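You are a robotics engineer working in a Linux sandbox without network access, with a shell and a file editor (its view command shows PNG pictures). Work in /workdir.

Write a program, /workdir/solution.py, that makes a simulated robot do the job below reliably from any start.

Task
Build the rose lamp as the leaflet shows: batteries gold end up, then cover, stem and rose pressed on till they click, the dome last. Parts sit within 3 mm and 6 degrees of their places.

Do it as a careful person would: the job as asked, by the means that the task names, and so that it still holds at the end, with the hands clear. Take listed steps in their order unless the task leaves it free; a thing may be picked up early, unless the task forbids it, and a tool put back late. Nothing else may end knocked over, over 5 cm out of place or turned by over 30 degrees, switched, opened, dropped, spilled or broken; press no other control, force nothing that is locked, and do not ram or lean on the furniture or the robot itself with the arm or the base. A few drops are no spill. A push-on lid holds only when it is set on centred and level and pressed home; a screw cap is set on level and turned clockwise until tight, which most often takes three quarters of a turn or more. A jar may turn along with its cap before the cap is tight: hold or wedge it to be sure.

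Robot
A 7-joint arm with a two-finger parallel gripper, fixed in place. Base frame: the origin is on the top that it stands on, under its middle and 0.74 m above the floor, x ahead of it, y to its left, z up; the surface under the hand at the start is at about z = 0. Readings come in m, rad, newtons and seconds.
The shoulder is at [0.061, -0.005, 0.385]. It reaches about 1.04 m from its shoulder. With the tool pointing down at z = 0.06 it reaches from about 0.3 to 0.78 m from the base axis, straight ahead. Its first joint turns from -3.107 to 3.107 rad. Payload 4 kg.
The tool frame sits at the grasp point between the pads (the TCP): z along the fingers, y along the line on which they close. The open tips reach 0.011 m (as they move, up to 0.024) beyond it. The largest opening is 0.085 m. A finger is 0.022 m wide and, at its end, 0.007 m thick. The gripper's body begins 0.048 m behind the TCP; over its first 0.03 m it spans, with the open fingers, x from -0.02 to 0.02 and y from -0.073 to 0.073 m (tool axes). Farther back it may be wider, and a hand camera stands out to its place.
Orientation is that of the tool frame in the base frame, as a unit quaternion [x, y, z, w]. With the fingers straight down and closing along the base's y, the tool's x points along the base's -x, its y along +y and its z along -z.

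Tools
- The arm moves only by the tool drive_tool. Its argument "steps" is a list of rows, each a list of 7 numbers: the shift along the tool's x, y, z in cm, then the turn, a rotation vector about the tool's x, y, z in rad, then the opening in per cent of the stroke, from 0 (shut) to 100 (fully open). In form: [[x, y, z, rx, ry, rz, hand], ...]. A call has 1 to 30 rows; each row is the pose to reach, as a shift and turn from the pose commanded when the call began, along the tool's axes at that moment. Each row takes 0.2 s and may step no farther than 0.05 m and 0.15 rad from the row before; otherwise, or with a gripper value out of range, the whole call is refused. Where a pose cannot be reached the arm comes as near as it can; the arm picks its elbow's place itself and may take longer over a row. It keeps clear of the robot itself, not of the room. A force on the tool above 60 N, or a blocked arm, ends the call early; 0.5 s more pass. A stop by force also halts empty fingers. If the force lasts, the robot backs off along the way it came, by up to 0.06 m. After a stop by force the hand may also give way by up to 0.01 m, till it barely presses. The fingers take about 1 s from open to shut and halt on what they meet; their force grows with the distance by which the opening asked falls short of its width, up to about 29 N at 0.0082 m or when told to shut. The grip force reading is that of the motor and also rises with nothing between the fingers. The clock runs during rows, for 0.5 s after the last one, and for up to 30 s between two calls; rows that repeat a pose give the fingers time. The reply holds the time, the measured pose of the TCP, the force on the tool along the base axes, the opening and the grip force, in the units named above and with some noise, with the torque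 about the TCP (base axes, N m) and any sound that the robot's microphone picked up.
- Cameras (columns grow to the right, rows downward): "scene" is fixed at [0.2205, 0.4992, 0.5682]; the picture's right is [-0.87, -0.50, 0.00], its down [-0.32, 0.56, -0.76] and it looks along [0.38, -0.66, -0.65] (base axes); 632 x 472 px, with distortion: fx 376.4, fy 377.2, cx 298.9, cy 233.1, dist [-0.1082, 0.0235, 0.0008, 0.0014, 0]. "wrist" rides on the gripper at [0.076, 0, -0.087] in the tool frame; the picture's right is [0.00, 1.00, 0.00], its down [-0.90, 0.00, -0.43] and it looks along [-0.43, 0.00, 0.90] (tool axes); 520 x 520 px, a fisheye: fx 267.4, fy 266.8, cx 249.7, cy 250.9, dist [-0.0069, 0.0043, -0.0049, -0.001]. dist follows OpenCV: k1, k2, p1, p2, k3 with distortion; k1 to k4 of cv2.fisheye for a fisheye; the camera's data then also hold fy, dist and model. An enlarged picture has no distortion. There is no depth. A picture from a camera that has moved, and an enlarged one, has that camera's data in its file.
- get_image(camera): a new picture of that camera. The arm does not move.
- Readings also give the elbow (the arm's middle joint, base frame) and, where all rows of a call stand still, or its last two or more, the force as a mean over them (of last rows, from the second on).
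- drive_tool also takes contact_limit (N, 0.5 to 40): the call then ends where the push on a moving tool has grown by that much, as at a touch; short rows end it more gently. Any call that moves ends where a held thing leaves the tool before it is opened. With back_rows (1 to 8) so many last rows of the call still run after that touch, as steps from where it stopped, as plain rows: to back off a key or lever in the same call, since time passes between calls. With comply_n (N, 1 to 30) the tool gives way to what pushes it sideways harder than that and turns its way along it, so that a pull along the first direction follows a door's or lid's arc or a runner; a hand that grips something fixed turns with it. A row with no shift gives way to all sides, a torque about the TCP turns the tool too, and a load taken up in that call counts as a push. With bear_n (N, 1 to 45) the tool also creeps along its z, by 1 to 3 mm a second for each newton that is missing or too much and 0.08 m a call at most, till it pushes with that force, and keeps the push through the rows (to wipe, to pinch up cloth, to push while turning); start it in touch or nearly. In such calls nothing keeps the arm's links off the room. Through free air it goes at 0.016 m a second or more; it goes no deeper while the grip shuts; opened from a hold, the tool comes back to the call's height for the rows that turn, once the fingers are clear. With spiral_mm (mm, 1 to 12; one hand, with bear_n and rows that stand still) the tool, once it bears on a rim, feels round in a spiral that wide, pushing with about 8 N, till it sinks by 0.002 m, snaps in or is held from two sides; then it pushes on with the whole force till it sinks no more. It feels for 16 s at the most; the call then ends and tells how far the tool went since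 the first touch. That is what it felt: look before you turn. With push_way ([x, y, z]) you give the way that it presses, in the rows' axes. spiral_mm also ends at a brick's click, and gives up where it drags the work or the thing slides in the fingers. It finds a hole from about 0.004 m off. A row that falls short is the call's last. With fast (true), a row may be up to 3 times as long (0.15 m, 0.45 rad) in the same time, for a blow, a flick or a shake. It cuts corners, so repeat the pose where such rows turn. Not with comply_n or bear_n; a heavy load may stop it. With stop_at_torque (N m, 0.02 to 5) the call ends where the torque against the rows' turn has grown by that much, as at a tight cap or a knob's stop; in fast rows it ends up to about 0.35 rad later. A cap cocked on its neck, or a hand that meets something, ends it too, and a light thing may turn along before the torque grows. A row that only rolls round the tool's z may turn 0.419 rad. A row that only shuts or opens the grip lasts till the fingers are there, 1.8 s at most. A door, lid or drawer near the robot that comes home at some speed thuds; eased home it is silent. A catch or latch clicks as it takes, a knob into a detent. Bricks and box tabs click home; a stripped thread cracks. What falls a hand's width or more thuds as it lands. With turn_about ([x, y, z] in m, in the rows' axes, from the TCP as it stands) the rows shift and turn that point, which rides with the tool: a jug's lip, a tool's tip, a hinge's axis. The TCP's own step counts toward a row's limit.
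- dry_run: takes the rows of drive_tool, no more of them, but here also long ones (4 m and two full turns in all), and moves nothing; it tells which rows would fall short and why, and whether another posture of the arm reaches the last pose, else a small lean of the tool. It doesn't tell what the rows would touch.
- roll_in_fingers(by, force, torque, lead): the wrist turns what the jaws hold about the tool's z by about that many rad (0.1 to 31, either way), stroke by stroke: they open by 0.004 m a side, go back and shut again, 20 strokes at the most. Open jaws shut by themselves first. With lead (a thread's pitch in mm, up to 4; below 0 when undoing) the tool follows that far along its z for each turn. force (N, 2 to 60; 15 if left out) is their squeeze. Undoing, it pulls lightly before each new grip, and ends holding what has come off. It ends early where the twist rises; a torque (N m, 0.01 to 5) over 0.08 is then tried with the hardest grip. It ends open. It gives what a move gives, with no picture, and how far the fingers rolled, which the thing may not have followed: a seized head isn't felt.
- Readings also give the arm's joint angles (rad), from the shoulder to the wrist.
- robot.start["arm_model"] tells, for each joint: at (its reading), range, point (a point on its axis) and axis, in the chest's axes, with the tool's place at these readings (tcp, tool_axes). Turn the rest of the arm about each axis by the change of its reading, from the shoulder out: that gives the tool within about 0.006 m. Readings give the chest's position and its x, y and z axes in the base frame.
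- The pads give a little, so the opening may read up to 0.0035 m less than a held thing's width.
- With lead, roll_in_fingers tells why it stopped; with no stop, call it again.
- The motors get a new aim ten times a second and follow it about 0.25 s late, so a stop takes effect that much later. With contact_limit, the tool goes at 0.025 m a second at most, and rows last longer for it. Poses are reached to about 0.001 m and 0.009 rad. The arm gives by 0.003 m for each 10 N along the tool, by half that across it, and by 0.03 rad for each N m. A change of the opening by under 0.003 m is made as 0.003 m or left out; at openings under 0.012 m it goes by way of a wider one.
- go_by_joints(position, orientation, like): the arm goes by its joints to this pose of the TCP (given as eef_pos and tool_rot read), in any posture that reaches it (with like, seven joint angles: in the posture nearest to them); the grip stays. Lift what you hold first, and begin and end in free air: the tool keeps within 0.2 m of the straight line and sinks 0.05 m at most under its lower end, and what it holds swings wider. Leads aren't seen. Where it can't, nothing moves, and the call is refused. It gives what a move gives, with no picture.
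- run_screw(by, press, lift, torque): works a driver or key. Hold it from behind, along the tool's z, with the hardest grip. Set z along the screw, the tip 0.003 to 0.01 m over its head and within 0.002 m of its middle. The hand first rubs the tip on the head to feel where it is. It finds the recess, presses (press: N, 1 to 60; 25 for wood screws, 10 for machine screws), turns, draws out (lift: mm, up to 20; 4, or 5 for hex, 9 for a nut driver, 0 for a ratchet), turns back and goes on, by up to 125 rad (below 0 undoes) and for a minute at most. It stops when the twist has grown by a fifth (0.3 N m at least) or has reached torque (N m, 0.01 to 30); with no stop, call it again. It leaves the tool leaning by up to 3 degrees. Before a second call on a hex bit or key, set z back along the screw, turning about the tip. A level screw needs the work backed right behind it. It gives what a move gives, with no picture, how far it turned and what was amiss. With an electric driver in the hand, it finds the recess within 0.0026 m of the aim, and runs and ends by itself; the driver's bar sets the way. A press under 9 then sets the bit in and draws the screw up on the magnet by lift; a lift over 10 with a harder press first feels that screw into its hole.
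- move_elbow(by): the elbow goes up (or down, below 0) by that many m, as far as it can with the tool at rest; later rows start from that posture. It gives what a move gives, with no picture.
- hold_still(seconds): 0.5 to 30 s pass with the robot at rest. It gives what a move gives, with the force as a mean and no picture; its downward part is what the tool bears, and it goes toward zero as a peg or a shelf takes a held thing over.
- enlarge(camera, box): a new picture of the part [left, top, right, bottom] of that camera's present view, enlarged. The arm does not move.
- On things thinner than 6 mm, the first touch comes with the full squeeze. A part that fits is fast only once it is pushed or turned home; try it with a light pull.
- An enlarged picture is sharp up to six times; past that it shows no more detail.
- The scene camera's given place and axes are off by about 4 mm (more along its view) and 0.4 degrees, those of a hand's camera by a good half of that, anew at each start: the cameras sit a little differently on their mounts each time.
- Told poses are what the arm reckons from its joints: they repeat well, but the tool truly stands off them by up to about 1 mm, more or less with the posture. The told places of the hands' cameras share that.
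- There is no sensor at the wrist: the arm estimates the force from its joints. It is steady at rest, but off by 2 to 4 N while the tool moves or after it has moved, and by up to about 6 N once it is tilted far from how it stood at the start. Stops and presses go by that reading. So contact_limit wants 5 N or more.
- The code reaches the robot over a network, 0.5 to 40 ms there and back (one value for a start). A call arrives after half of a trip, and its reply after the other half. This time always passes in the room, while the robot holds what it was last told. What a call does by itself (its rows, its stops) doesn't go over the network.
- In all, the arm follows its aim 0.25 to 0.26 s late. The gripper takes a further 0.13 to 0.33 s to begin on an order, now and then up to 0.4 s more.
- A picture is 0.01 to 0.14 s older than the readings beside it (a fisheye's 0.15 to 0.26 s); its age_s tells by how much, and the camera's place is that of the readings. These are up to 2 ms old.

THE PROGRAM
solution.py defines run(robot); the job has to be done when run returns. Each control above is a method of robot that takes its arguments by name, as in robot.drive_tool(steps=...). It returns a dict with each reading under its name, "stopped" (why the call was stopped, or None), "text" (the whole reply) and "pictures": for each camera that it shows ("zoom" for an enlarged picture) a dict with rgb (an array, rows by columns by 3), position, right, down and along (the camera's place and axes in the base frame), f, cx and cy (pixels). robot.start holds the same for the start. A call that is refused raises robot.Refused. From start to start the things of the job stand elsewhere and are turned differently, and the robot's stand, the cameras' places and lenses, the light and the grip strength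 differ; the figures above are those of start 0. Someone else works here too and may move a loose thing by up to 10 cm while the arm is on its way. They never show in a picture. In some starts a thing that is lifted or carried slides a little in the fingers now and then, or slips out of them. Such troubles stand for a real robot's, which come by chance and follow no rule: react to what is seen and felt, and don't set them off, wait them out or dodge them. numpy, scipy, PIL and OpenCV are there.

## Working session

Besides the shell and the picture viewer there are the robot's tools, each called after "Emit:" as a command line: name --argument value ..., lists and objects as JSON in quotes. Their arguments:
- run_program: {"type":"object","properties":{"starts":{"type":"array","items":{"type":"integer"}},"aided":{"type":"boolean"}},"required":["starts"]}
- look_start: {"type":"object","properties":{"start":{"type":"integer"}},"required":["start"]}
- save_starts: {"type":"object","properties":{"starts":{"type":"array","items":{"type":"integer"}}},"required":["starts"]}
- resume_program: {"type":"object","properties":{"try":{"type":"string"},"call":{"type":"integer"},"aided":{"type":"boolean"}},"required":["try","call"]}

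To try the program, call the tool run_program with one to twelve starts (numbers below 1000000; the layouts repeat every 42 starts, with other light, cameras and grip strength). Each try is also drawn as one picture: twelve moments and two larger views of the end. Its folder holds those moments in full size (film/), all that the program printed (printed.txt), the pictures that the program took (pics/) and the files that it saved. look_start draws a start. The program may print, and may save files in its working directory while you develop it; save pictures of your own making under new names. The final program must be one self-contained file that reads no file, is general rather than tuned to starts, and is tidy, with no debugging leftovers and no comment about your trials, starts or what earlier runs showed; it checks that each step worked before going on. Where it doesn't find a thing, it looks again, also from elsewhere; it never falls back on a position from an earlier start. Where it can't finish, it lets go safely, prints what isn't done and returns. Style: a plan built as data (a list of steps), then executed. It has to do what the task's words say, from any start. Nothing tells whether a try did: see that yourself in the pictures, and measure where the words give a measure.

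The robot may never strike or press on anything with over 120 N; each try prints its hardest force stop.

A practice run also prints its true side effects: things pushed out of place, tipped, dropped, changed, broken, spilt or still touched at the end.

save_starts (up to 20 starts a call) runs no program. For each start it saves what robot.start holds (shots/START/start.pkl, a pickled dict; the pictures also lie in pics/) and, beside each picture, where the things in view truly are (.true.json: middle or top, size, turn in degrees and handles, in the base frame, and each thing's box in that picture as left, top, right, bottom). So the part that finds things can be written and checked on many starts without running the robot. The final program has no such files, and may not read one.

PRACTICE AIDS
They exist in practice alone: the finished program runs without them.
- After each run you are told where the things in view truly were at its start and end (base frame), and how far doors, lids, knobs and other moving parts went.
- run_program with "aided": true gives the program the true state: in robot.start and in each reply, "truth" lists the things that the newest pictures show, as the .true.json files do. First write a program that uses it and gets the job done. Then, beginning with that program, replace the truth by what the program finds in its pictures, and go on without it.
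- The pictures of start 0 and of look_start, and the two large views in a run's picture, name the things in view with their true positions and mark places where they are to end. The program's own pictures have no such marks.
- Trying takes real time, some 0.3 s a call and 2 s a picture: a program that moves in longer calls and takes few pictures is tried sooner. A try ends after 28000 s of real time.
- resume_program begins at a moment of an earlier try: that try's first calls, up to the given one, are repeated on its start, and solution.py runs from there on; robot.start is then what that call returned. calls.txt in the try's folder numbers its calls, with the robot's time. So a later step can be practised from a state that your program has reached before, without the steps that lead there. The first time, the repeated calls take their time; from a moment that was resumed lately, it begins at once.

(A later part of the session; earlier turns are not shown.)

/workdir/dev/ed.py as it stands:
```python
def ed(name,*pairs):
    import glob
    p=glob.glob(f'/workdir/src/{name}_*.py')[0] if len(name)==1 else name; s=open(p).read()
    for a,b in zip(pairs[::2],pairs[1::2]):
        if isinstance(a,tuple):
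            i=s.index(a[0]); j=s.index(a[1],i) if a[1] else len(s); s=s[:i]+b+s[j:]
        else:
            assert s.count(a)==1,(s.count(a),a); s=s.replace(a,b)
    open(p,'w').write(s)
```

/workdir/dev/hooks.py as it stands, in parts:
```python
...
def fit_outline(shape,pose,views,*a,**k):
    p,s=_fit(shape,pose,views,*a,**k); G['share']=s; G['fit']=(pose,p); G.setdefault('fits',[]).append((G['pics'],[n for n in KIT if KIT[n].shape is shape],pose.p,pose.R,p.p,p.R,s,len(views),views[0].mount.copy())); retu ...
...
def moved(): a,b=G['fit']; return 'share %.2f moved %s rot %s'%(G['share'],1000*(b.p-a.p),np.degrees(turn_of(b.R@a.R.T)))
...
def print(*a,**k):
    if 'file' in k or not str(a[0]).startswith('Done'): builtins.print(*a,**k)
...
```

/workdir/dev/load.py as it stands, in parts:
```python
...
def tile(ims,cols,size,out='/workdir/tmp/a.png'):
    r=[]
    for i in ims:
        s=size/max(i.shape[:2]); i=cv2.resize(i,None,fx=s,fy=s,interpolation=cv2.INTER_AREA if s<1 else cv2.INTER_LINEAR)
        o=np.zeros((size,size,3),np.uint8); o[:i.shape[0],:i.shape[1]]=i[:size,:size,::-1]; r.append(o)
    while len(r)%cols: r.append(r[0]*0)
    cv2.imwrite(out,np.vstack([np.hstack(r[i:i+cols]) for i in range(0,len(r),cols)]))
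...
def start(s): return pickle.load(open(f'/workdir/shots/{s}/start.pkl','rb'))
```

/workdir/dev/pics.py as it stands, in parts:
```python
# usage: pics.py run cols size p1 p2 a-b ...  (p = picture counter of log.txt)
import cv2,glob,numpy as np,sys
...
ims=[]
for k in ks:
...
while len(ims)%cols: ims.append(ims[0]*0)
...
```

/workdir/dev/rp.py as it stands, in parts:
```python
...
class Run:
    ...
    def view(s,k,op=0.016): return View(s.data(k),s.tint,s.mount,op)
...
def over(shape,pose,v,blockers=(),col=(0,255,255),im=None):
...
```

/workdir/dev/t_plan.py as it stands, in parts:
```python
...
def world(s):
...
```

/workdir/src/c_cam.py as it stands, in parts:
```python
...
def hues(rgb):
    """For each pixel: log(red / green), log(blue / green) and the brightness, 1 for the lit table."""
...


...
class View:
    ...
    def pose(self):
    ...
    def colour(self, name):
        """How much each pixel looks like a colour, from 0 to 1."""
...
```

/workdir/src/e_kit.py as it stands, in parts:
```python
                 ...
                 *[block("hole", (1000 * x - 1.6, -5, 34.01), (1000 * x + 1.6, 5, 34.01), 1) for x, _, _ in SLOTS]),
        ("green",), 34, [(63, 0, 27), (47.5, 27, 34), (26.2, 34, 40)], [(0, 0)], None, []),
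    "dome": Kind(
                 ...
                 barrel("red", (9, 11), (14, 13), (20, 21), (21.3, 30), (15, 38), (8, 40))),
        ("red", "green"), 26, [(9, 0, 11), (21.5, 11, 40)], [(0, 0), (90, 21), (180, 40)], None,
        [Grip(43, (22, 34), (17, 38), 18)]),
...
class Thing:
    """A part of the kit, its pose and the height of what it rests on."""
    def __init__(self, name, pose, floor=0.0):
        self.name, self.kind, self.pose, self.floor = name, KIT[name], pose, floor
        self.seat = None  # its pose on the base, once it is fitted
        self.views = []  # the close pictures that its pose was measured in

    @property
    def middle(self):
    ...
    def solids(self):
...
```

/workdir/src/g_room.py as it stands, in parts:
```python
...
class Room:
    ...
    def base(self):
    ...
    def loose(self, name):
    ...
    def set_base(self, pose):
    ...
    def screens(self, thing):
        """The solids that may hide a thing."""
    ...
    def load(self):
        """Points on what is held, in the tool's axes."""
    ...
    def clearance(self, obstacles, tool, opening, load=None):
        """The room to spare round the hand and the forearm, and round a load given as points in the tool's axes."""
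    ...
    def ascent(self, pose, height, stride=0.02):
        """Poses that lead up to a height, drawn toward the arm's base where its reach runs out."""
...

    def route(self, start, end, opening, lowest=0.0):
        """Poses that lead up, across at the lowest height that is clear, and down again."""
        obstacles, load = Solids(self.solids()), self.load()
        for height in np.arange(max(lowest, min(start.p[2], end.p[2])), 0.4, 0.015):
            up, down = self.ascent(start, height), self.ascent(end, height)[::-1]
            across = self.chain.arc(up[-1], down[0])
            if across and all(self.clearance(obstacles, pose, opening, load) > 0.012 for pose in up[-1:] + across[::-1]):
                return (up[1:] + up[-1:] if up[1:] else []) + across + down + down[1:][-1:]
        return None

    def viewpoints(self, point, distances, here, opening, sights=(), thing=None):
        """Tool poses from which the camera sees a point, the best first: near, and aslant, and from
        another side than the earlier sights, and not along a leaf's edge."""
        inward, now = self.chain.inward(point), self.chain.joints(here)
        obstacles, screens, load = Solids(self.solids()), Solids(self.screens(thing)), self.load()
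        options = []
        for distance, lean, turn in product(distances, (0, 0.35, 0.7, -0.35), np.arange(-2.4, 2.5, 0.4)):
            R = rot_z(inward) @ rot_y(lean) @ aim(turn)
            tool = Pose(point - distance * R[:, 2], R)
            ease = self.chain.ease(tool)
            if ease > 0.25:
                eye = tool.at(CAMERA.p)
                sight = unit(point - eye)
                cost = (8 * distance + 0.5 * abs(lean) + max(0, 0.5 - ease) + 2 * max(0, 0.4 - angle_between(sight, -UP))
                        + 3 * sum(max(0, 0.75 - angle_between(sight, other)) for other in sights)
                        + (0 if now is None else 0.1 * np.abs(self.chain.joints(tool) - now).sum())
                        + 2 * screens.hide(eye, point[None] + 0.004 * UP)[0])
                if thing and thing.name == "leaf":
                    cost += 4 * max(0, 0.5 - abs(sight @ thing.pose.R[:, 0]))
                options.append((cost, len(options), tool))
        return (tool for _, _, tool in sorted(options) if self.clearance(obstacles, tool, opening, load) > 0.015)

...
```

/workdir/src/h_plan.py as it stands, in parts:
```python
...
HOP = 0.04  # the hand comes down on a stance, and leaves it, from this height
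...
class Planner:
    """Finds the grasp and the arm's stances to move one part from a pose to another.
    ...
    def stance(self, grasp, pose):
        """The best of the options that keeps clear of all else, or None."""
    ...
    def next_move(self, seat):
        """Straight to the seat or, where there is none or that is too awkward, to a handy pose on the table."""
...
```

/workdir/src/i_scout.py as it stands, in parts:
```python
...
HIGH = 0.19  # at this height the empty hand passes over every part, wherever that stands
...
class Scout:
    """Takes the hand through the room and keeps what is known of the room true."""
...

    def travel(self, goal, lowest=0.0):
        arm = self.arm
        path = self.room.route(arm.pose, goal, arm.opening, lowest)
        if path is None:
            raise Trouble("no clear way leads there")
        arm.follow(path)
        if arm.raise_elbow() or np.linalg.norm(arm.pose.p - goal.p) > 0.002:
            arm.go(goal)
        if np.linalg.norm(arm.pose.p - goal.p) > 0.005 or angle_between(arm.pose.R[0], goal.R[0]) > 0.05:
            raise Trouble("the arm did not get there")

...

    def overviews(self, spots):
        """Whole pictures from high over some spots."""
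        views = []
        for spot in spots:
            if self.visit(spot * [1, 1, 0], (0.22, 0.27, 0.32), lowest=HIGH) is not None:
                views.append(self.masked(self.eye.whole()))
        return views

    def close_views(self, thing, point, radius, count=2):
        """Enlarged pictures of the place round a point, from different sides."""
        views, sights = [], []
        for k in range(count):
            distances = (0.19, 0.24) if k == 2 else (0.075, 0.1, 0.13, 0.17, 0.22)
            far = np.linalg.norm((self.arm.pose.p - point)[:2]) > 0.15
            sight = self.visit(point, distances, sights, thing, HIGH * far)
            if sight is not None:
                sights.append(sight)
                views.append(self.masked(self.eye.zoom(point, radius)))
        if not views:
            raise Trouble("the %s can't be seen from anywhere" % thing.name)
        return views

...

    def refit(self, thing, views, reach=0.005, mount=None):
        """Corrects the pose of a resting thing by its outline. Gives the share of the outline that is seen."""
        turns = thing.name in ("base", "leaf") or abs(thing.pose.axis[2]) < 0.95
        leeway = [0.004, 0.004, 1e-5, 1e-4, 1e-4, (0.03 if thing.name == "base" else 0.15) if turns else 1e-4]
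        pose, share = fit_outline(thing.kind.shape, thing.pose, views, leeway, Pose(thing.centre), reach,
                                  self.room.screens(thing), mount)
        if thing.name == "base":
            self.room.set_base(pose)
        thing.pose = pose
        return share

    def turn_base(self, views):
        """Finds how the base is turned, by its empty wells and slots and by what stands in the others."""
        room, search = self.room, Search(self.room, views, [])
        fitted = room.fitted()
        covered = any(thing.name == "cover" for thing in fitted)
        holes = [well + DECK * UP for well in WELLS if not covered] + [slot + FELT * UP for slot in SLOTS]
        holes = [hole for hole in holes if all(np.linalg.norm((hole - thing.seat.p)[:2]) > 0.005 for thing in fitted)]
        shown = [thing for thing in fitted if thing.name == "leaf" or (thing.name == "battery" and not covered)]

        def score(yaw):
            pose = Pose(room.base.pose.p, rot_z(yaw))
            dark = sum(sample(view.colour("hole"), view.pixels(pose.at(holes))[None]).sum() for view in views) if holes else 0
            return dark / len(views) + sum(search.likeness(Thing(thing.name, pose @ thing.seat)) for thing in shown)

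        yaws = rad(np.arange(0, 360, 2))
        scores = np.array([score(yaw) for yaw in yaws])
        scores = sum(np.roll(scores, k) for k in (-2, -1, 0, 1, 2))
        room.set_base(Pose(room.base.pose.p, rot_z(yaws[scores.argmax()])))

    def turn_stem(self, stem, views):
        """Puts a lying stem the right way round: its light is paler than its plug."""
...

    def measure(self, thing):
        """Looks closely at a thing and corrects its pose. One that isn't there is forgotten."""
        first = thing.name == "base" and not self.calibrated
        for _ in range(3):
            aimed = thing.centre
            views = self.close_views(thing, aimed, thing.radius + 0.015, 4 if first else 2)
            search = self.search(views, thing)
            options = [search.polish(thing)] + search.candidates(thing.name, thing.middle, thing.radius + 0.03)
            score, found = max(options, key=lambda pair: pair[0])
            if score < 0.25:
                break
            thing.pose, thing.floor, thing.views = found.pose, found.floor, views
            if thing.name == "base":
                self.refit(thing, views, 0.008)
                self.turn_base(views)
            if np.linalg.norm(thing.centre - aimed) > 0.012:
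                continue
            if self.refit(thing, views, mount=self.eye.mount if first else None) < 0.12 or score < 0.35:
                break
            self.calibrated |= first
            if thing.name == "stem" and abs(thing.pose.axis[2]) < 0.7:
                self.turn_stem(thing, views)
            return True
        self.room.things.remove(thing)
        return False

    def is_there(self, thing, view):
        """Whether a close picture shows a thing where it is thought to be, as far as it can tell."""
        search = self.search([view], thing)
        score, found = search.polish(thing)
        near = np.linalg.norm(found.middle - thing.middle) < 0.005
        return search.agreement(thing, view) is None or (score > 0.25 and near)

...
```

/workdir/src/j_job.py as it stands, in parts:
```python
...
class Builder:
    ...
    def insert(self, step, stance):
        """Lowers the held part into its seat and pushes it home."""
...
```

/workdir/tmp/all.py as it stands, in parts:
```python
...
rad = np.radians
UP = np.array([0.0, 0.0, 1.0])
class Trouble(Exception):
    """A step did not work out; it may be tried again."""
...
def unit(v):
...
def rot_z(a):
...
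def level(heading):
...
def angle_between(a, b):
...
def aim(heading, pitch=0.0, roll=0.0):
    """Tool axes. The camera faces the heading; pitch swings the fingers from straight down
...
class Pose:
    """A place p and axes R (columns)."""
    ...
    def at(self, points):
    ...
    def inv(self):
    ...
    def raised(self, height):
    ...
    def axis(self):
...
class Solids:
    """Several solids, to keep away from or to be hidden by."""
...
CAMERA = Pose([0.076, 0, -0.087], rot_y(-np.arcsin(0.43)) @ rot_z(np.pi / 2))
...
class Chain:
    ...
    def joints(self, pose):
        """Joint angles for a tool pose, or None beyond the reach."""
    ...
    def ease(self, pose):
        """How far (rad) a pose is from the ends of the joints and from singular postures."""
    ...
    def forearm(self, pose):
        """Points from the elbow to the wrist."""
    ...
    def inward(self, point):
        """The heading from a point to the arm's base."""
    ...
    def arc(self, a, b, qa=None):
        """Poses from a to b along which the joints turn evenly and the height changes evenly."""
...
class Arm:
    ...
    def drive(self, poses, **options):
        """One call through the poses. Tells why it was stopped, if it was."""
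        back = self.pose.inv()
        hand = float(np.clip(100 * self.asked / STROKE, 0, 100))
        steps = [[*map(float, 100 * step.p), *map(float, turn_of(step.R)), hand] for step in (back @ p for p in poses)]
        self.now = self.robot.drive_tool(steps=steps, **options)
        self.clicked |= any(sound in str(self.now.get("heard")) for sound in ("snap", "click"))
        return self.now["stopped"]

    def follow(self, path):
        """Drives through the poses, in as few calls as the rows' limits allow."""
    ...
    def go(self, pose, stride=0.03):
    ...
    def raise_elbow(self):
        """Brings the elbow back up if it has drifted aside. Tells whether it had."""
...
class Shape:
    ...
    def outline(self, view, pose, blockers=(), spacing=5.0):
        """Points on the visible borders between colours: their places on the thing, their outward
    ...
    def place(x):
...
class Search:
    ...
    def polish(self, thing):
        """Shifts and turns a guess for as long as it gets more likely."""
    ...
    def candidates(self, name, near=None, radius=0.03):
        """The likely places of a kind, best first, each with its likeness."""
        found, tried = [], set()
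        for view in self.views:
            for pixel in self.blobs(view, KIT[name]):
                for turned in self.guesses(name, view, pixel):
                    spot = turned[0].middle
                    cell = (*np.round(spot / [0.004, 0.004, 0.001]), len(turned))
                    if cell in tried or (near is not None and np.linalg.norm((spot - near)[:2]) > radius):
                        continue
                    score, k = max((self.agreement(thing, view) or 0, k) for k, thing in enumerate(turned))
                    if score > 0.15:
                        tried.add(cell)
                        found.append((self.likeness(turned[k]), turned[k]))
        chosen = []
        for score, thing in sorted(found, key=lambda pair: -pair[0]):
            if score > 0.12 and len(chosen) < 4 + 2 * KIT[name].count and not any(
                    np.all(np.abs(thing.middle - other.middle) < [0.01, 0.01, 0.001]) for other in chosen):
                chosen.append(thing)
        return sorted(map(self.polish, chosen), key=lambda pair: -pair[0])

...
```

```bash
cd /workdir/dev && cat > t_r.py <<'E'
from t_plan import *
def real(s,p,yaw,off):
    r=world(s); r.board=Pose([p[0]/1000,p[1]/1000,0],rot_z(rad(yaw))); r.leaflet=r.board@Pose([off[0]/1000,off[1]/1000,0],rot_z(np.pi)); return r
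r=real(0,(608.7,159.5),45.15,(-105.2,-170))
print(r.leaflet.p,np.degrees(r.leaflet.yaw))
dome=r.loose('dome')[0]; seat=r.base.pose@Pose(0.027*UP)
pl=Planner(r,dome); m=pl.next_move(seat); r.held,r.grasp=dome,m.grasp
a=m.stance.tool.raised(HOP); b=Planner(r,dome).next_move(seat).stance.tool.raised(0.128)
print(a.p,b.p,r.chain.joints(a),r.chain.joints(b))
sol=r.solids(); ob=Solids(sol)
for h in np.arange(0.17,0.4,0.03):
    up,down=r.ascent(a,h),r.ascent(b,h)[::-1]; ac=r.chain.arc(up[-1],down[0])
    c=[r.clearance(ob,p,0.02,r.load()) for p in up[-1:]+ac]
    k=int(np.argmin(c)); p=(up[-1:]+ac)[k]
    print(h,np.round(c,3),[ (i,round(r.clearance(Solids([s]),p,0.02,r.load()),3)) for i,s in enumerate(sol) if r.clearance(Solids([s]),p,0.02,r.load())<0.012])
print(r.chain.forearm(b))
r=real(20,(575.2,200),44.98,(-102.6,-173.2))
rose=r.loose('rose')[0]; print(rose.centre, r.leaflet.inv().at(rose.centre))
here=Pose([0.5,0.1,0.25],aim(np.pi))
vs=list(r.viewpoints(rose.centre,(0.075,0.1,0.13,0.17,0.22),here,0.016,(),rose)); print(len(vs))
for v in vs[:10]: print(v.p,v.axis,r.route(here,v,0.016,HIGH) is not None)
E
python3 t_r.py
```

```text
[ 0.655 -0.035  0.   ] -134.85000000000002
[ 0.4133 -0.2022  0.1913] [ 0.4446 -0.002   0.3063] [-0.5138  0.6252  0.      1.7656  0.0093  0.9252  0.0364] [-0.0043  0.4096  0.      1.6939  0.0008  1.2127  0.004 ]
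0.17 [0.029 0.039 0.045 0.044 0.037 0.057 0.045 0.05 ] []
0.2 [0.028 0.041 0.045 0.04  0.037 0.057 0.044 0.05 ] []
0.23 [0.037 0.044 0.035 0.026 0.04  0.048 0.04  0.05 ] []
0.26 [0.029 0.023 0.017 0.025 0.042 0.042 0.036 0.05 ] []
0.29000000000000004 [0.004 0.002 0.012 0.027 0.034 0.034 0.031 0.05 ] [(6, 0.002)]
0.32 [-0.01   0.004  0.013  0.015  0.015  0.024  0.05 ] [(6, -0.01)]
0.35 [-0.017 -0.015 -0.015 -0.015 -0.004  0.022  0.05 ] [(6, -0.017)]
0.38 [-0.045 -0.045 -0.044 -0.028 -0.004  0.022  0.05 ] [(6, -0.045)]
[[ 0.2275 -0.0008  0.7708]
 [ 0.2952 -0.0011  0.7309]
 [ 0.3629 -0.0014  0.691 ]
 [ 0.4306 -0.0017  0.651 ]
 [ 0.4984 -0.002   0.6111]]
[0.721 0.224 0.02 ] [-0.2227 -0.0871  0.02  ]
104
[0.721 0.224 0.095] [ 0.  0. -1.] True
[0.721 0.224 0.095] [ 0.  0. -1.] True
[0.721 0.224 0.095] [ 0.  0. -1.] True
[0.721 0.224 0.095] [ 0.  0. -1.] True
[0.721 0.224 0.095] [ 0.  0. -1.] True
[0.721 0.224 0.095] [ 0.  0. -1.] True
[0.721 0.224 0.095] [ 0.  0. -1.] True
[0.721 0.224 0.095] [ 0.  0. -1.] True
[0.721 0.224 0.095] [ 0.  0. -1.] True
[0.721 0.224 0.095] [ 0.  0. -1.] True
```

View /workdir/runs/013_start20/film.png

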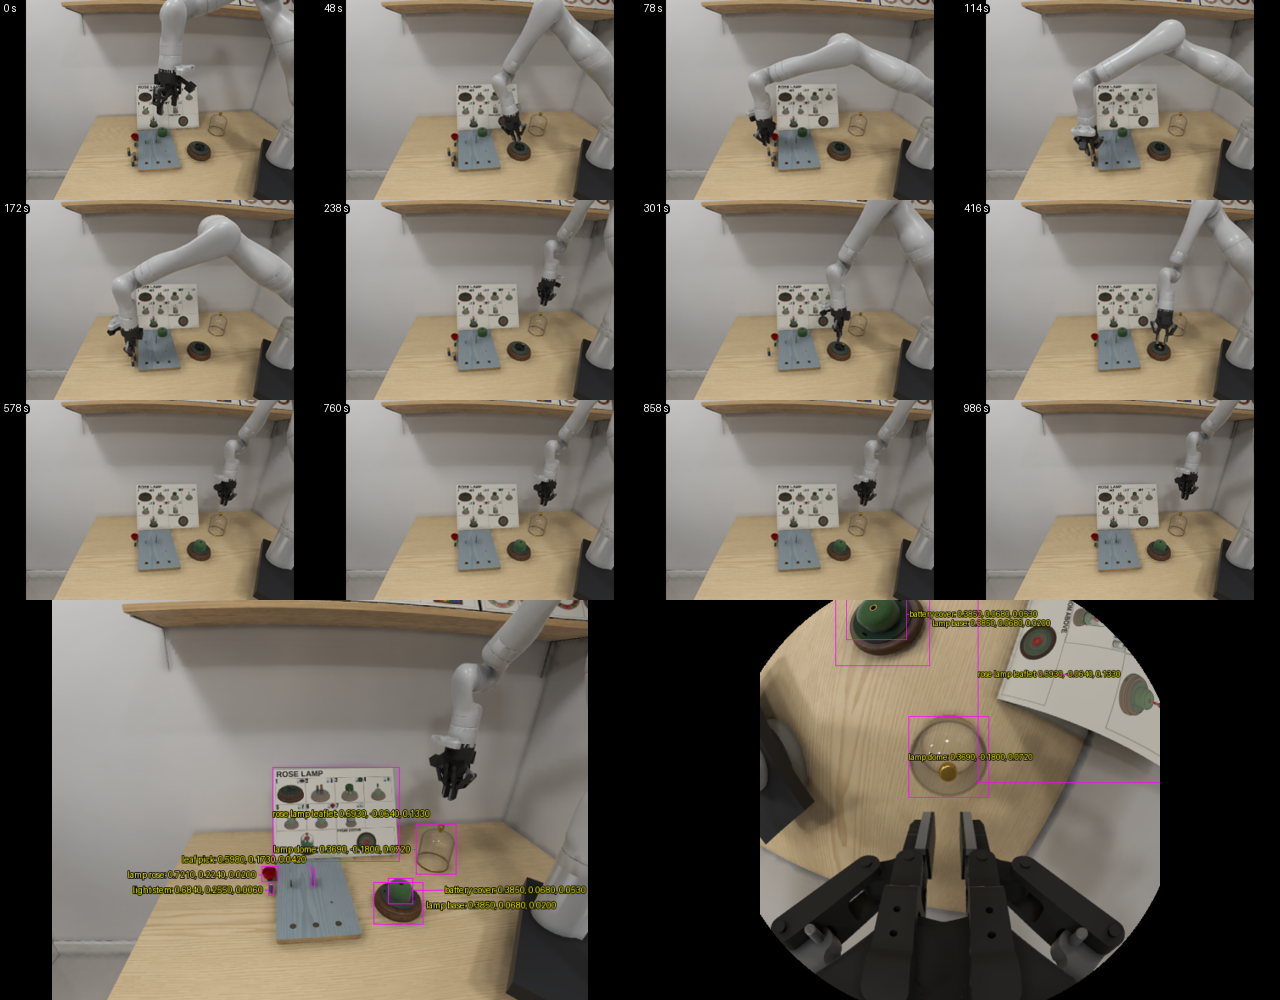

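```bash
cd /workdir && python3 dev/pics.py 013_start23 5 330 113-114 125-129 142-146 157-158 169-170 183-187; tail -22 runs/013_start23/log.txt | cut -c1-170
```

```text
[951 p187 1545/1094s]       drive_tool {'bear_n': 14} p [462.9  27.5 130.1] F [-2.0, 5.4, 14.3] op 42.9  
[952 p187 1547/1097s]       drive_tool {'bear_n': 18} p [463.2  27.  129.4] F [-1.8, 5.1, 18.2] op 42.9  
[953 p187 1550/1098s]       drive_tool {'bear_n': 22} p [463.3  26.8 128.5] F [-2.3, 5.6, 22.3] op 42.9  
[953 p187 1550/1098s]   inserted False left [ 1.  -0.7  3.1] F [-2.3, 5.6, 22.3]
[958 p187 1566/1104s]       drive_tool {'contact_limit': 9} p [467.4  15.  162.3] F [-0.1, -0.8, 2.3] op 0.0  touch 
[959 p187 1568/1107s]       drive_tool {'bear_n': 14} p [467.3  14.4 157.1] F [-1.8, 0.2, 13.6] op 0.0  snap
[968 p189 1580/1115s]   seated True share 0.49 moved [ 0.2 -0.5  1.8] rot [-1.1 -0.7  0. ] err[0.3 0.2 0. ] tilt 0/0 yaw 40/110.0
[968 p189 1580/1115s] STEP set the dome over it all
[976 p191 1588/1120s]   board 2 share 0.72 moved [-0.   0.6 -0. ] rot [-0.   0.  -0.1]
[986 p193 1603/1129s]   measure dome True floor 0.0 share 0.43 err[ 0.4  0.7 -0.5] tilt 0/0 yaw 0/-19.0 
[986 p193 1603/1129s]   pick dome w20 c0.1 lean 10 roll -0 ease 0.43 op 36 to [466.3  15.2  27. ]
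[997 p194 1620/1138s]   picked: last look share 0.44 moved [-0.1  0.   0. ] rot [0. 0. 0.] op 19.8 g 43.7
[997 p194 1620/1138s]   insert c0.1 lean 10 roll -0 ease 0.74 op 36
[1000 p195 1624/1142s]    hold share 0.48 moved [-0.6  0.2  0. ] rot [-0.1 -0.3  0. ] err[-0.1 -0.5  0.5] tilt 0/0 yaw 26/7.0
[1000 p195 1624/1142s]    base share 0.77 moved [0.  0.1 0. ] rot [ 0. -0.  0.] err[0.3 0.4 0. ] tilt 0/0 yaw 40/39.0
[1003 p196 1628/1145s]    hold share 0.51 moved [ 0.3 -0.   0.1] rot [0. 0. 0.] err[ 0.2  0.1 -0.4] tilt 0/0 yaw 27/8.0
[1003 p196 1628/1145s]    base share 0.81 moved [ 0.2 -0.1  0. ] rot [ 0.  -0.   0.2] err[0.5 0.3 0. ] tilt 0/0 yaw 40/39.0
[1011 p197 1644/1154s]    hold share 0.39 moved [-0.8  0.   0.8] rot [-0.  -0.1  0. ] err[-0.7 -0.1 -0.9] tilt 0/0 yaw 26/7.0
[1011 p197 1644/1154s]    base share 0.76 moved [-0.4  0.2  0. ] rot [ 0.  -0.  -0.3] err[0.2 0.5 0. ] tilt 0/0 yaw 39/39.0
[1016 p197 1650/1159s]   inserted False left [ 0.5  0.2 -0.5] F [-0.9, -0.4, 2.8]
[1026 p199 1664/1168s]   seated True share 0.61 moved [ 0.3 -0.  -1.3] rot [ 0.1  0.  -0. ] err[-0.5  0.7 -0.5] tilt 0/0 yaw 40/8.0
[1027 p199 1665/1168s] end
```

View /workdir/tmp/a.png

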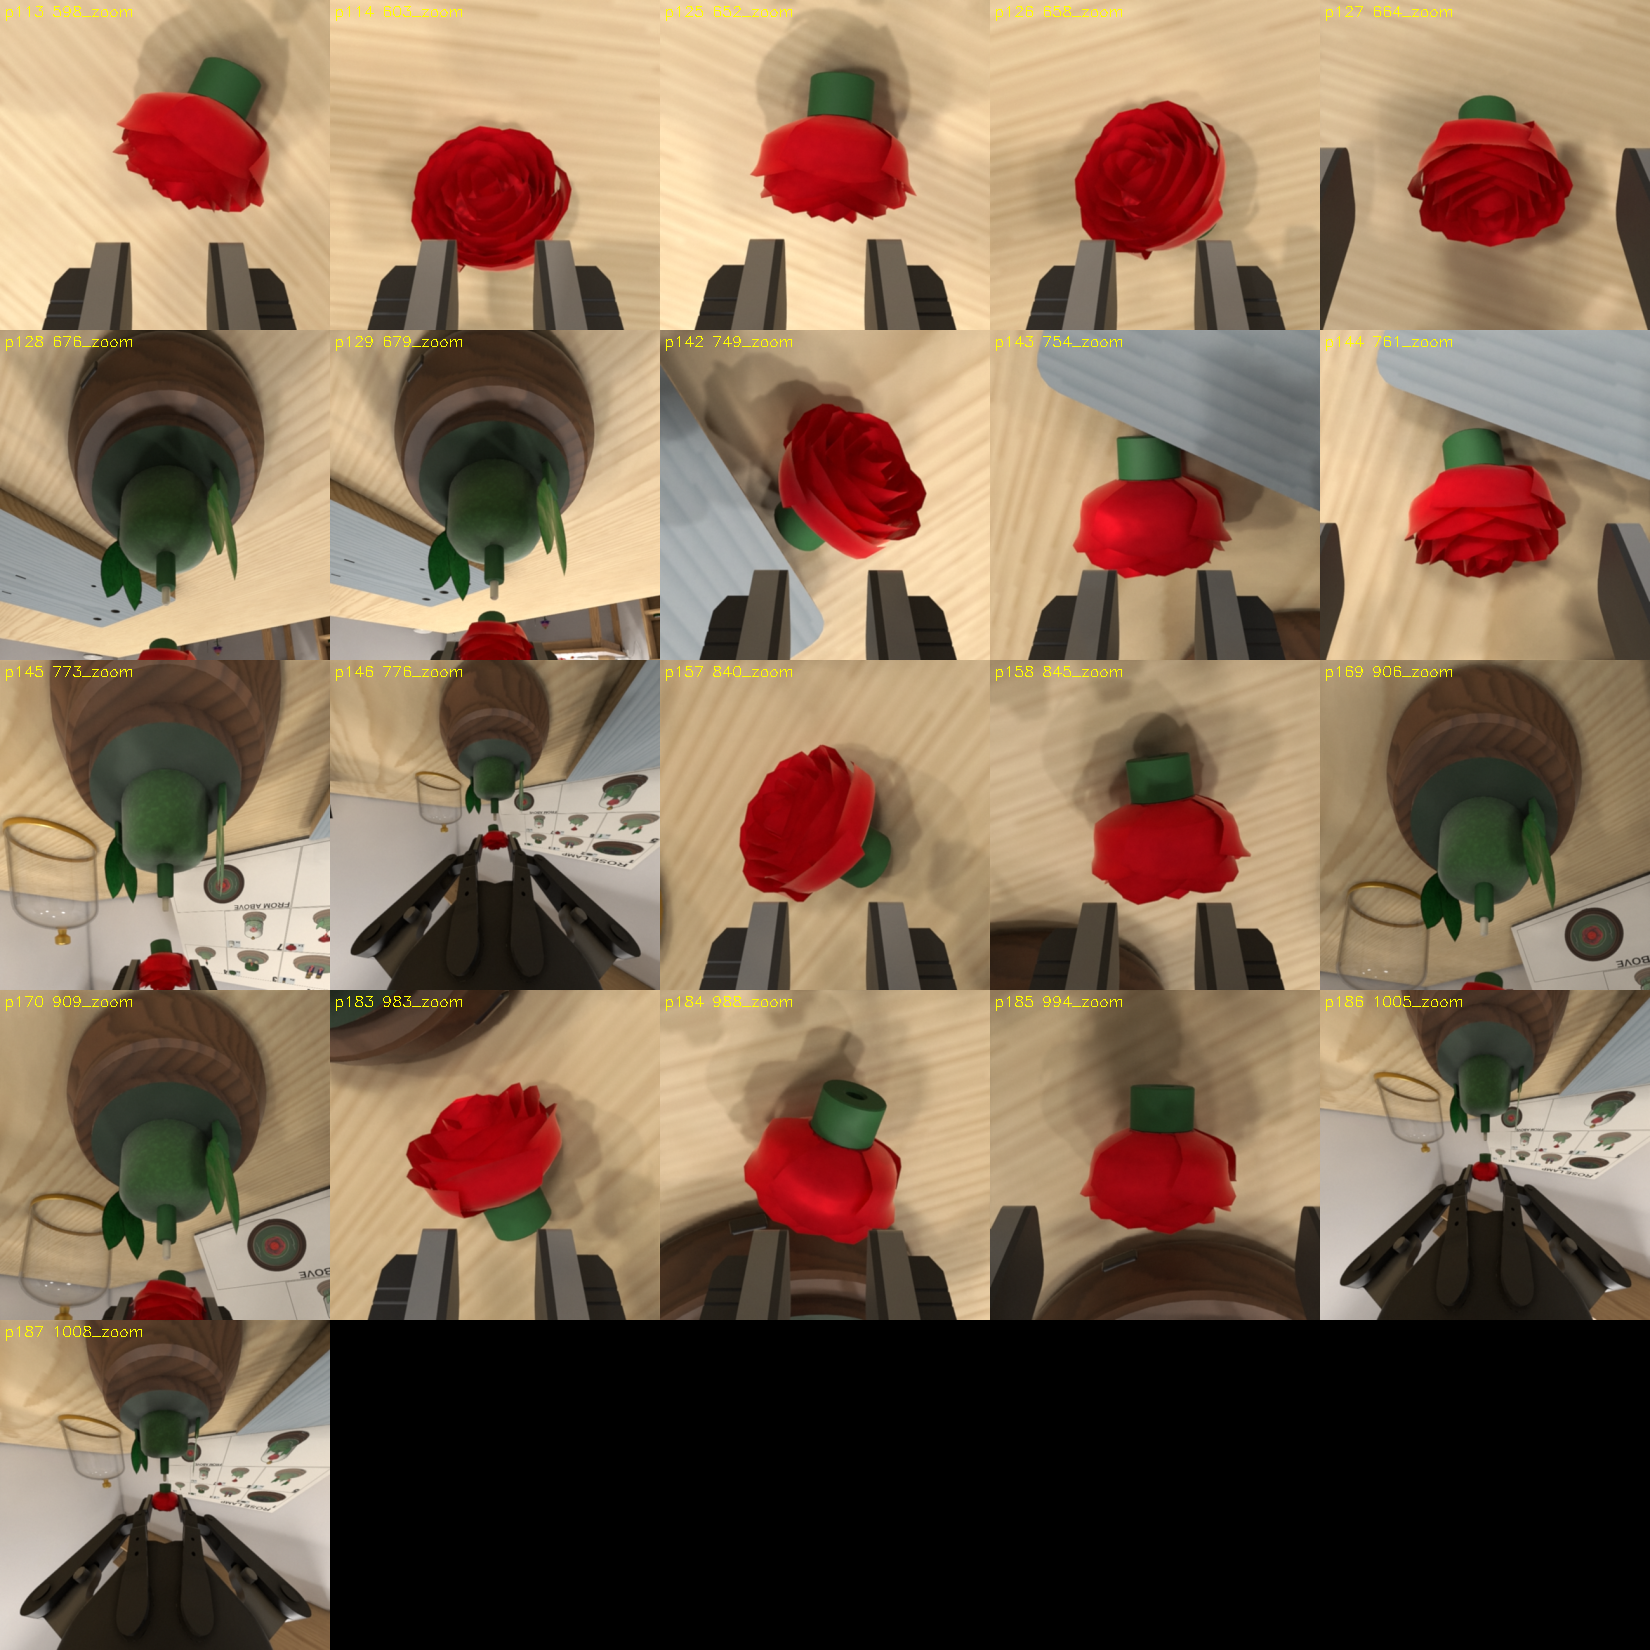

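```bash
cd /workdir && cp -r src tmp/src_013 && python3 - <<'E'
import sys; sys.path.insert(0,'dev')
from ed import ed
ed('b','''        return self.now["stopped"]

    def follow''','''        if "left the tool" in (self.now["stopped"] or ""):
            raise Trouble("the part slipped out of the fingers")
        return self.now["stopped"]

    def follow''')
ed('e','[(0, 0), (90, 21), (180, 40)]','[(0, 0), (59, 7.7), (83, 17.5), (128, 35), (180, 40)]',
   '("green",), 34,','("green", "brown"), 34,')
ed('f','cell = (*np.round(spot / [0.004, 0.004, 0.001]), len(turned))','cell = (*np.round(spot / [0.004, 0.004, 0.001]), round(turned[0].pose.axis[2], 1))',
 '''                    np.all(np.abs(thing.middle - other.middle) < [0.01, 0.01, 0.001]) for other in chosen):''',
 '''                    np.all(np.abs(thing.middle - other.middle) < [0.01, 0.01, 0.001])
                    and abs(thing.pose.axis[2] - other.pose.axis[2]) < 0.2 for other in chosen):''')
ed('g',('    def route(','    def viewpoints'),'''    def hop(self, start, end, opening, lowest):
        """Poses that lead up, across at the lowest height that is clear, and down again."""
        obstacles, load = Solids(self.solids()), self.load()
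        for height in np.arange(max(lowest, min(start.p[2], end.p[2])), 0.4, 0.015):
            up, down = self.ascent(start, height), self.ascent(end, height)[::-1]
            across = self.chain.arc(up[-1], down[0])
            if across and all(self.clearance(obstacles, pose, opening, load) > 0.012 for pose in up[1:][-1:] + across[::-1]):
                return (up[1:] + up[-1:] if up[1:] else []) + across + down + down[1:][-1:]
        return None

    def route(self, start, end, opening, lowest=0.0):
        """A clear way in one hop or else in two, by a place nearer to the arm's base. None where there is none."""
        path = self.hop(start, end, opening, lowest)
        across = not path and self.chain.arc(start, end)
        for pull, share, height in product((0.0, 0.08, 0.16, 0.24), (0.5, 0.2, 0.8), (0.22, 0.3)) if across else []:
            on_way = across[int(share * len(across))]
            via = on_way.raised(height - on_way.p[2]).moved(pull * level(self.chain.inward(on_way.p)))
            if self.chain.ease(via) > 0.1 and self.clearance(Solids(self.solids()), via, opening, self.load()) > 0.02:
                first = self.hop(start, via, opening, lowest)
                second = first and self.hop(via, end, opening, lowest)
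                if second:
                    return first + second
        return path

''')
ed('i',('    def travel(','    def overviews'),'''    def travel(self, goal, path=None):
        arm = self.arm
        path = path or self.room.route(arm.pose, goal, arm.opening)
        if path is None:
            raise Trouble("no clear way leads there")
        arm.follow(path)
        if arm.raise_elbow() or np.linalg.norm(arm.pose.p - goal.p) > 0.002:
            arm.go(goal)
        if np.linalg.norm(arm.pose.p - goal.p) > 0.005 or angle_between(arm.pose.R[0], goal.R[0]) > 0.05:
            raise Trouble("the arm did not get there")

    def visit(self, point, distances, sights=(), thing=None, lowest=0.0):
        """Goes to where the camera sees a point. Gives the line of sight, or None where there is no such place."""
        arm = self.arm
        for tool, _ in zip(self.room.viewpoints(point, distances, arm.pose, arm.opening, sights, thing), range(8)):
            path = self.room.route(arm.pose, tool, arm.opening, lowest)
            if path:
                self.travel(tool, path)
                return unit(point - tool.at(CAMERA.p))
        return None

    def masked(self, view):
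        """A picture in which what is held counts as part of the hand, unless it is of glass."""
        room = self.room
        if room.held and room.held.name != "dome":
            room.held.pose = self.arm.pose @ room.grasp.tool.inv()
            view.hand += room.held.solids()
        return view

''',
'(0.075, 0.1, 0.13, 0.17, 0.22)','(0.075, 0.1, 0.13, 0.17, 0.22, 0.3)',
('    def refit(','    def turn_base'),'''    def refit(self, thing, views, reach=0.005, mount=None, propped=False):
        """Corrects the pose of a resting thing by its outline. Gives the share of the outline that is seen.
        Its height and its tilt stay as they are, unless it may be propped on something."""
        turns = thing.name in ("base", "leaf") or abs(thing.pose.axis[2]) < 0.95
        yaw = (0.03 if thing.name == "base" else 0.15) if turns else 1e-4
        leeway = [0.004, 0.004, 0.004, 0.15, 0.15, yaw] if propped else [0.004, 0.004, 1e-5, 1e-4, 1e-4, yaw]
        pose, share = fit_outline(thing.kind.shape, thing.pose, views, leeway, Pose(thing.centre), reach,
                                  self.room.screens(thing), mount)
        if thing.name == "base":
            self.room.set_base(pose)
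        thing.pose = pose
        return share

    def locate(self, thing, views):
        """Gives a thing the pose, of those near its own, that suits the pictures best in colours and outline.
        Tells how well the colours agree."""
        search = self.search(views, thing)
        options = [search.polish(thing)] + search.candidates(thing.name, thing.middle, thing.radius + 0.03)
        options.sort(key=lambda pair: -pair[0])
        fits = []

        def try_out(pose, floor, propped):
            thing.pose, thing.floor = pose, floor
            share = self.refit(thing, views, 0.008 if thing.name == "base" else 0.005, propped=propped)
            likeness = search.likeness(thing)
            fits.append((likeness + share - 0.1 * propped, len(fits), likeness, thing.pose, floor))

        for pose, floor in [(other.pose, other.floor) for score, other in options[:5] if score >= 0.6 * options[0][0]]:
            try_out(pose, floor, False)
        if thing.name not in ("base", "dome"):
            try_out(*max(fits)[3:], True)
        _, _, likeness, thing.pose, thing.floor = max(fits)
        return likeness

''',
('    def measure(','    def is_there'),'''    def measure(self, thing):
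        """Looks closely at a thing and corrects its pose. One that isn't there is forgotten."""
        first = thing.name == "base" and not self.calibrated
        before = thing.pose
        for _ in range(3):
            aimed = thing.centre
            thing.views = views = self.close_views(thing, aimed, thing.radius + 0.015, 4 if first else 2 + min(thing.misses, 2))
            likeness = self.locate(thing, views)
            if likeness < 0.25:
                break
            if np.linalg.norm(thing.centre - aimed) > 0.012:
                continue
            if thing.name == "base":
                self.room.set_base(Pose(thing.pose.p, before.R))
                if first or np.linalg.norm(thing.pose.p - before.p) > 0.003:
                    self.turn_base(views)
            if self.refit(thing, views, mount=self.eye.mount if first else None) < 0.12 or likeness < 0.35:
                break
            self.calibrated |= first
            if thing.name == "stem" and abs(thing.pose.axis[2]) < 0.7:
                self.turn_stem(thing, views)
            return True
        self.room.things.remove(thing)
        return False

''')
ed('e','''        self.views = []  # the close pictures that its pose was measured in
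''','''        self.views = []  # the close pictures that its pose was measured in
        self.misses = 0  # how often it was reached for in vain
''')
E
cat > dev/t_l.py <<'E'
from rp import *
def scout(R):
    s=Scout.__new__(Scout); s.room=R.room(); return s
if __name__=='__main__':
  ims=[]
  for run,mount,cases in (('013_start23',[0.6,-1.6,4,2.1,-4.9,0.1],[('rose',113,(417,400)),('rose',125,None),('rose',142,(456,147)),('rose',157,(479,-110)),('rose',166,None),('rose',183,(507,-75))]),
      ('013_start0',[-0.1,-1.3,0.1,5.9,1.9,2.4],[('battery',16,None),('battery',44,None),('battery',56,None),('rose',138,None),('cover',76,None),('leaf',116,None),('stem',87,None),('battery',22,None)])):
    R=Run(run); R.mount[:]=np.array(mount)/1000; s=scout(R); F=pickle.load(open(R.d+'/fits.pkl','rb'))
    for n,k,_ in cases:
        f=[x for x in F if x[0]==k+1 and x[1]==[n]][-1]
        th=Thing(n,Pose(f[4],f[5]),0.018 if (run[-1]=='0' and n!='stem' and k!=22) else 0.0); s.room.things=[th]; vs=[R.view(k),R.view(k+1)]; c=th.centre; t0=time.time()
        l=s.locate(th,vs); sh=s.refit(th,vs)
        print(n,k,'like %.2f share %.2f was %.2f'%(l,sh,f[6]),'moved',np.round(1000*(th.centre-c),1),'tilt %.0f'%np.degrees(angle_between(th.pose.axis,UP)),'%.1fs'%(time.time()-t0))
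        ims+=[over(th.kind.shape,th.pose,v,s.room.screens(th)) for v in vs]
  tile(ims[:18],6,280)
E
cd dev && python3 t_l.py
```

```text
rose 113 like 0.91 share 0.38 was 0.22 moved [ 5.8 -4.4 -2. ] tilt 59 2.9s
rose 125 like 0.92 share 0.30 was 0.20 moved [-1.2  0.4 -3. ] tilt 59 2.7s
rose 142 like 0.89 share 0.32 was 0.18 moved [-2.1 -2.2 -3. ] tilt 59 2.7s
rose 157 like 0.91 share 0.27 was 0.14 moved [-2.2  1.4 -3. ] tilt 59 2.9s
rose 166 like 0.92 share 0.30 was 0.17 moved [-3.   1.2 -3. ] tilt 59 2.8s
rose 183 like 0.90 share 0.35 was 0.29 moved [-0.8  0.5 -1.1] tilt 83 2.9s
battery 16 like 0.36 share 0.48 was 0.20 moved [  0.4   0.5 -14. ] tilt 0 1.6s
battery 44 like 0.28 share 0.39 was 0.19 moved [ -0.4   0.5 -14. ] tilt 0 1.4s
battery 56 like 0.25 share 0.52 was 0.19 moved [  0.3   0.1 -14. ] tilt 0 1.5s
rose 138 like 0.94 share 0.34 was 0.17 moved [0.8 0.6 2.2] tilt 5 2.6s
cover 76 like 0.93 share 0.51 was 0.32 moved [-0.4  0.4 -0.8] tilt 1 2.7s
leaf 116 like 0.95 share 0.65 was 0.64 moved [ 0. -0.  0.] tilt 0 1.3s
stem 87 like 0.97 share 0.81 was 0.67 moved [0.  0.  0.1] tilt 91 0.6s
battery 22 like 0.74 share 0.59 was 0.56 moved [0. 0. 0.] tilt 0 0.9s
```

View /workdir/tmp/a.png

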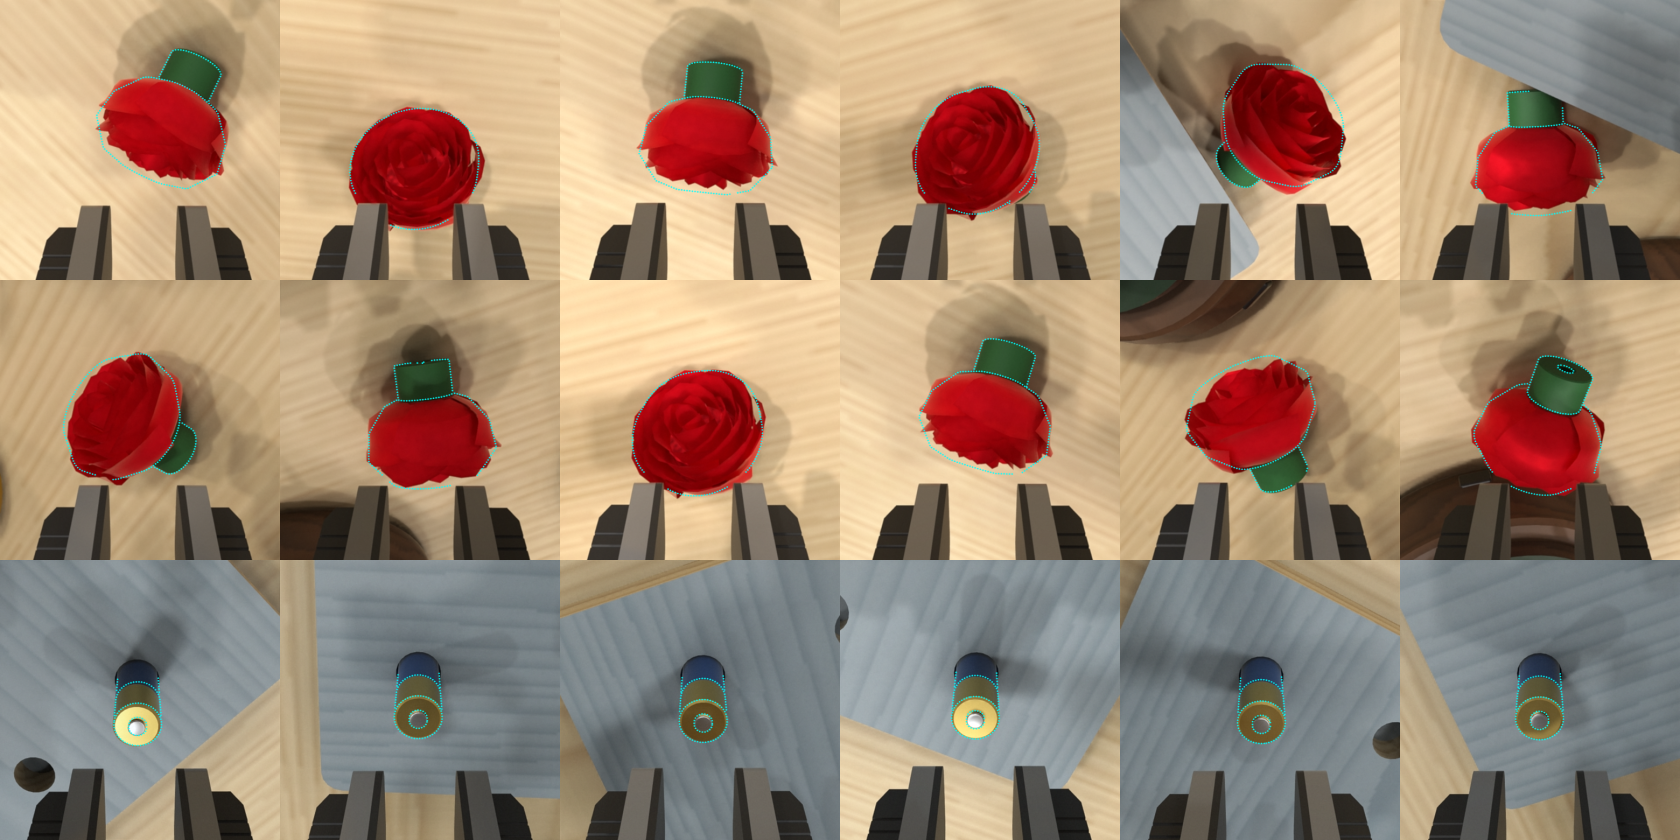

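```bash
cd /workdir/dev && cat > t_c.py <<'E'
from rp import *
R=Run('013_start0'); ims=[]
for k in (16,17,44,22):
    v=R.view(k); ims+=[v.rgb]+[np.repeat((255*v.colour(c)).astype(np.uint8)[...,None],3,2) for c in ('gold','navy')]
    a,b,l=hues(v.rgb); a=a-v.tint[0]; b=b-v.tint[1]
    H=v.rgb.shape[0]
    if k<40 and k!=22:
      for nm,(x,y) in dict(navy=(.49,.40),gold=(.49,.47),top=(.45,.57),board=(.2,.3),shadow=(.58,.28)).items(): print(k,nm,'%.2f %.2f %.2f'%tuple(m[int(y*H),int(x*H)] for m in (a,b,l)),v.rgb[int(y*H),int(x*H)])
tile(ims,6,280)
E
python3 t_c.py
```

```text
16 navy -0.22 0.29 0.28 [28 36 51]
16 gold 0.08 -0.47 0.43 [81 75 47]
16 top 0.05 -0.44 1.28 [249 239 156]
16 board -0.05 0.01 0.70 [120 129 135]
16 shadow -0.06 -0.01 0.52 [90 97 98]
17 navy -0.29 0.37 0.48 [37 52 80]
17 gold 0.07 -0.48 0.55 [93 88 54]
17 top 0.19 -0.63 0.57 [97 80 41]
17 board -0.05 -0.00 0.90 [141 151 155]
17 shadow -0.08 0.01 0.72 [106 117 121]
```

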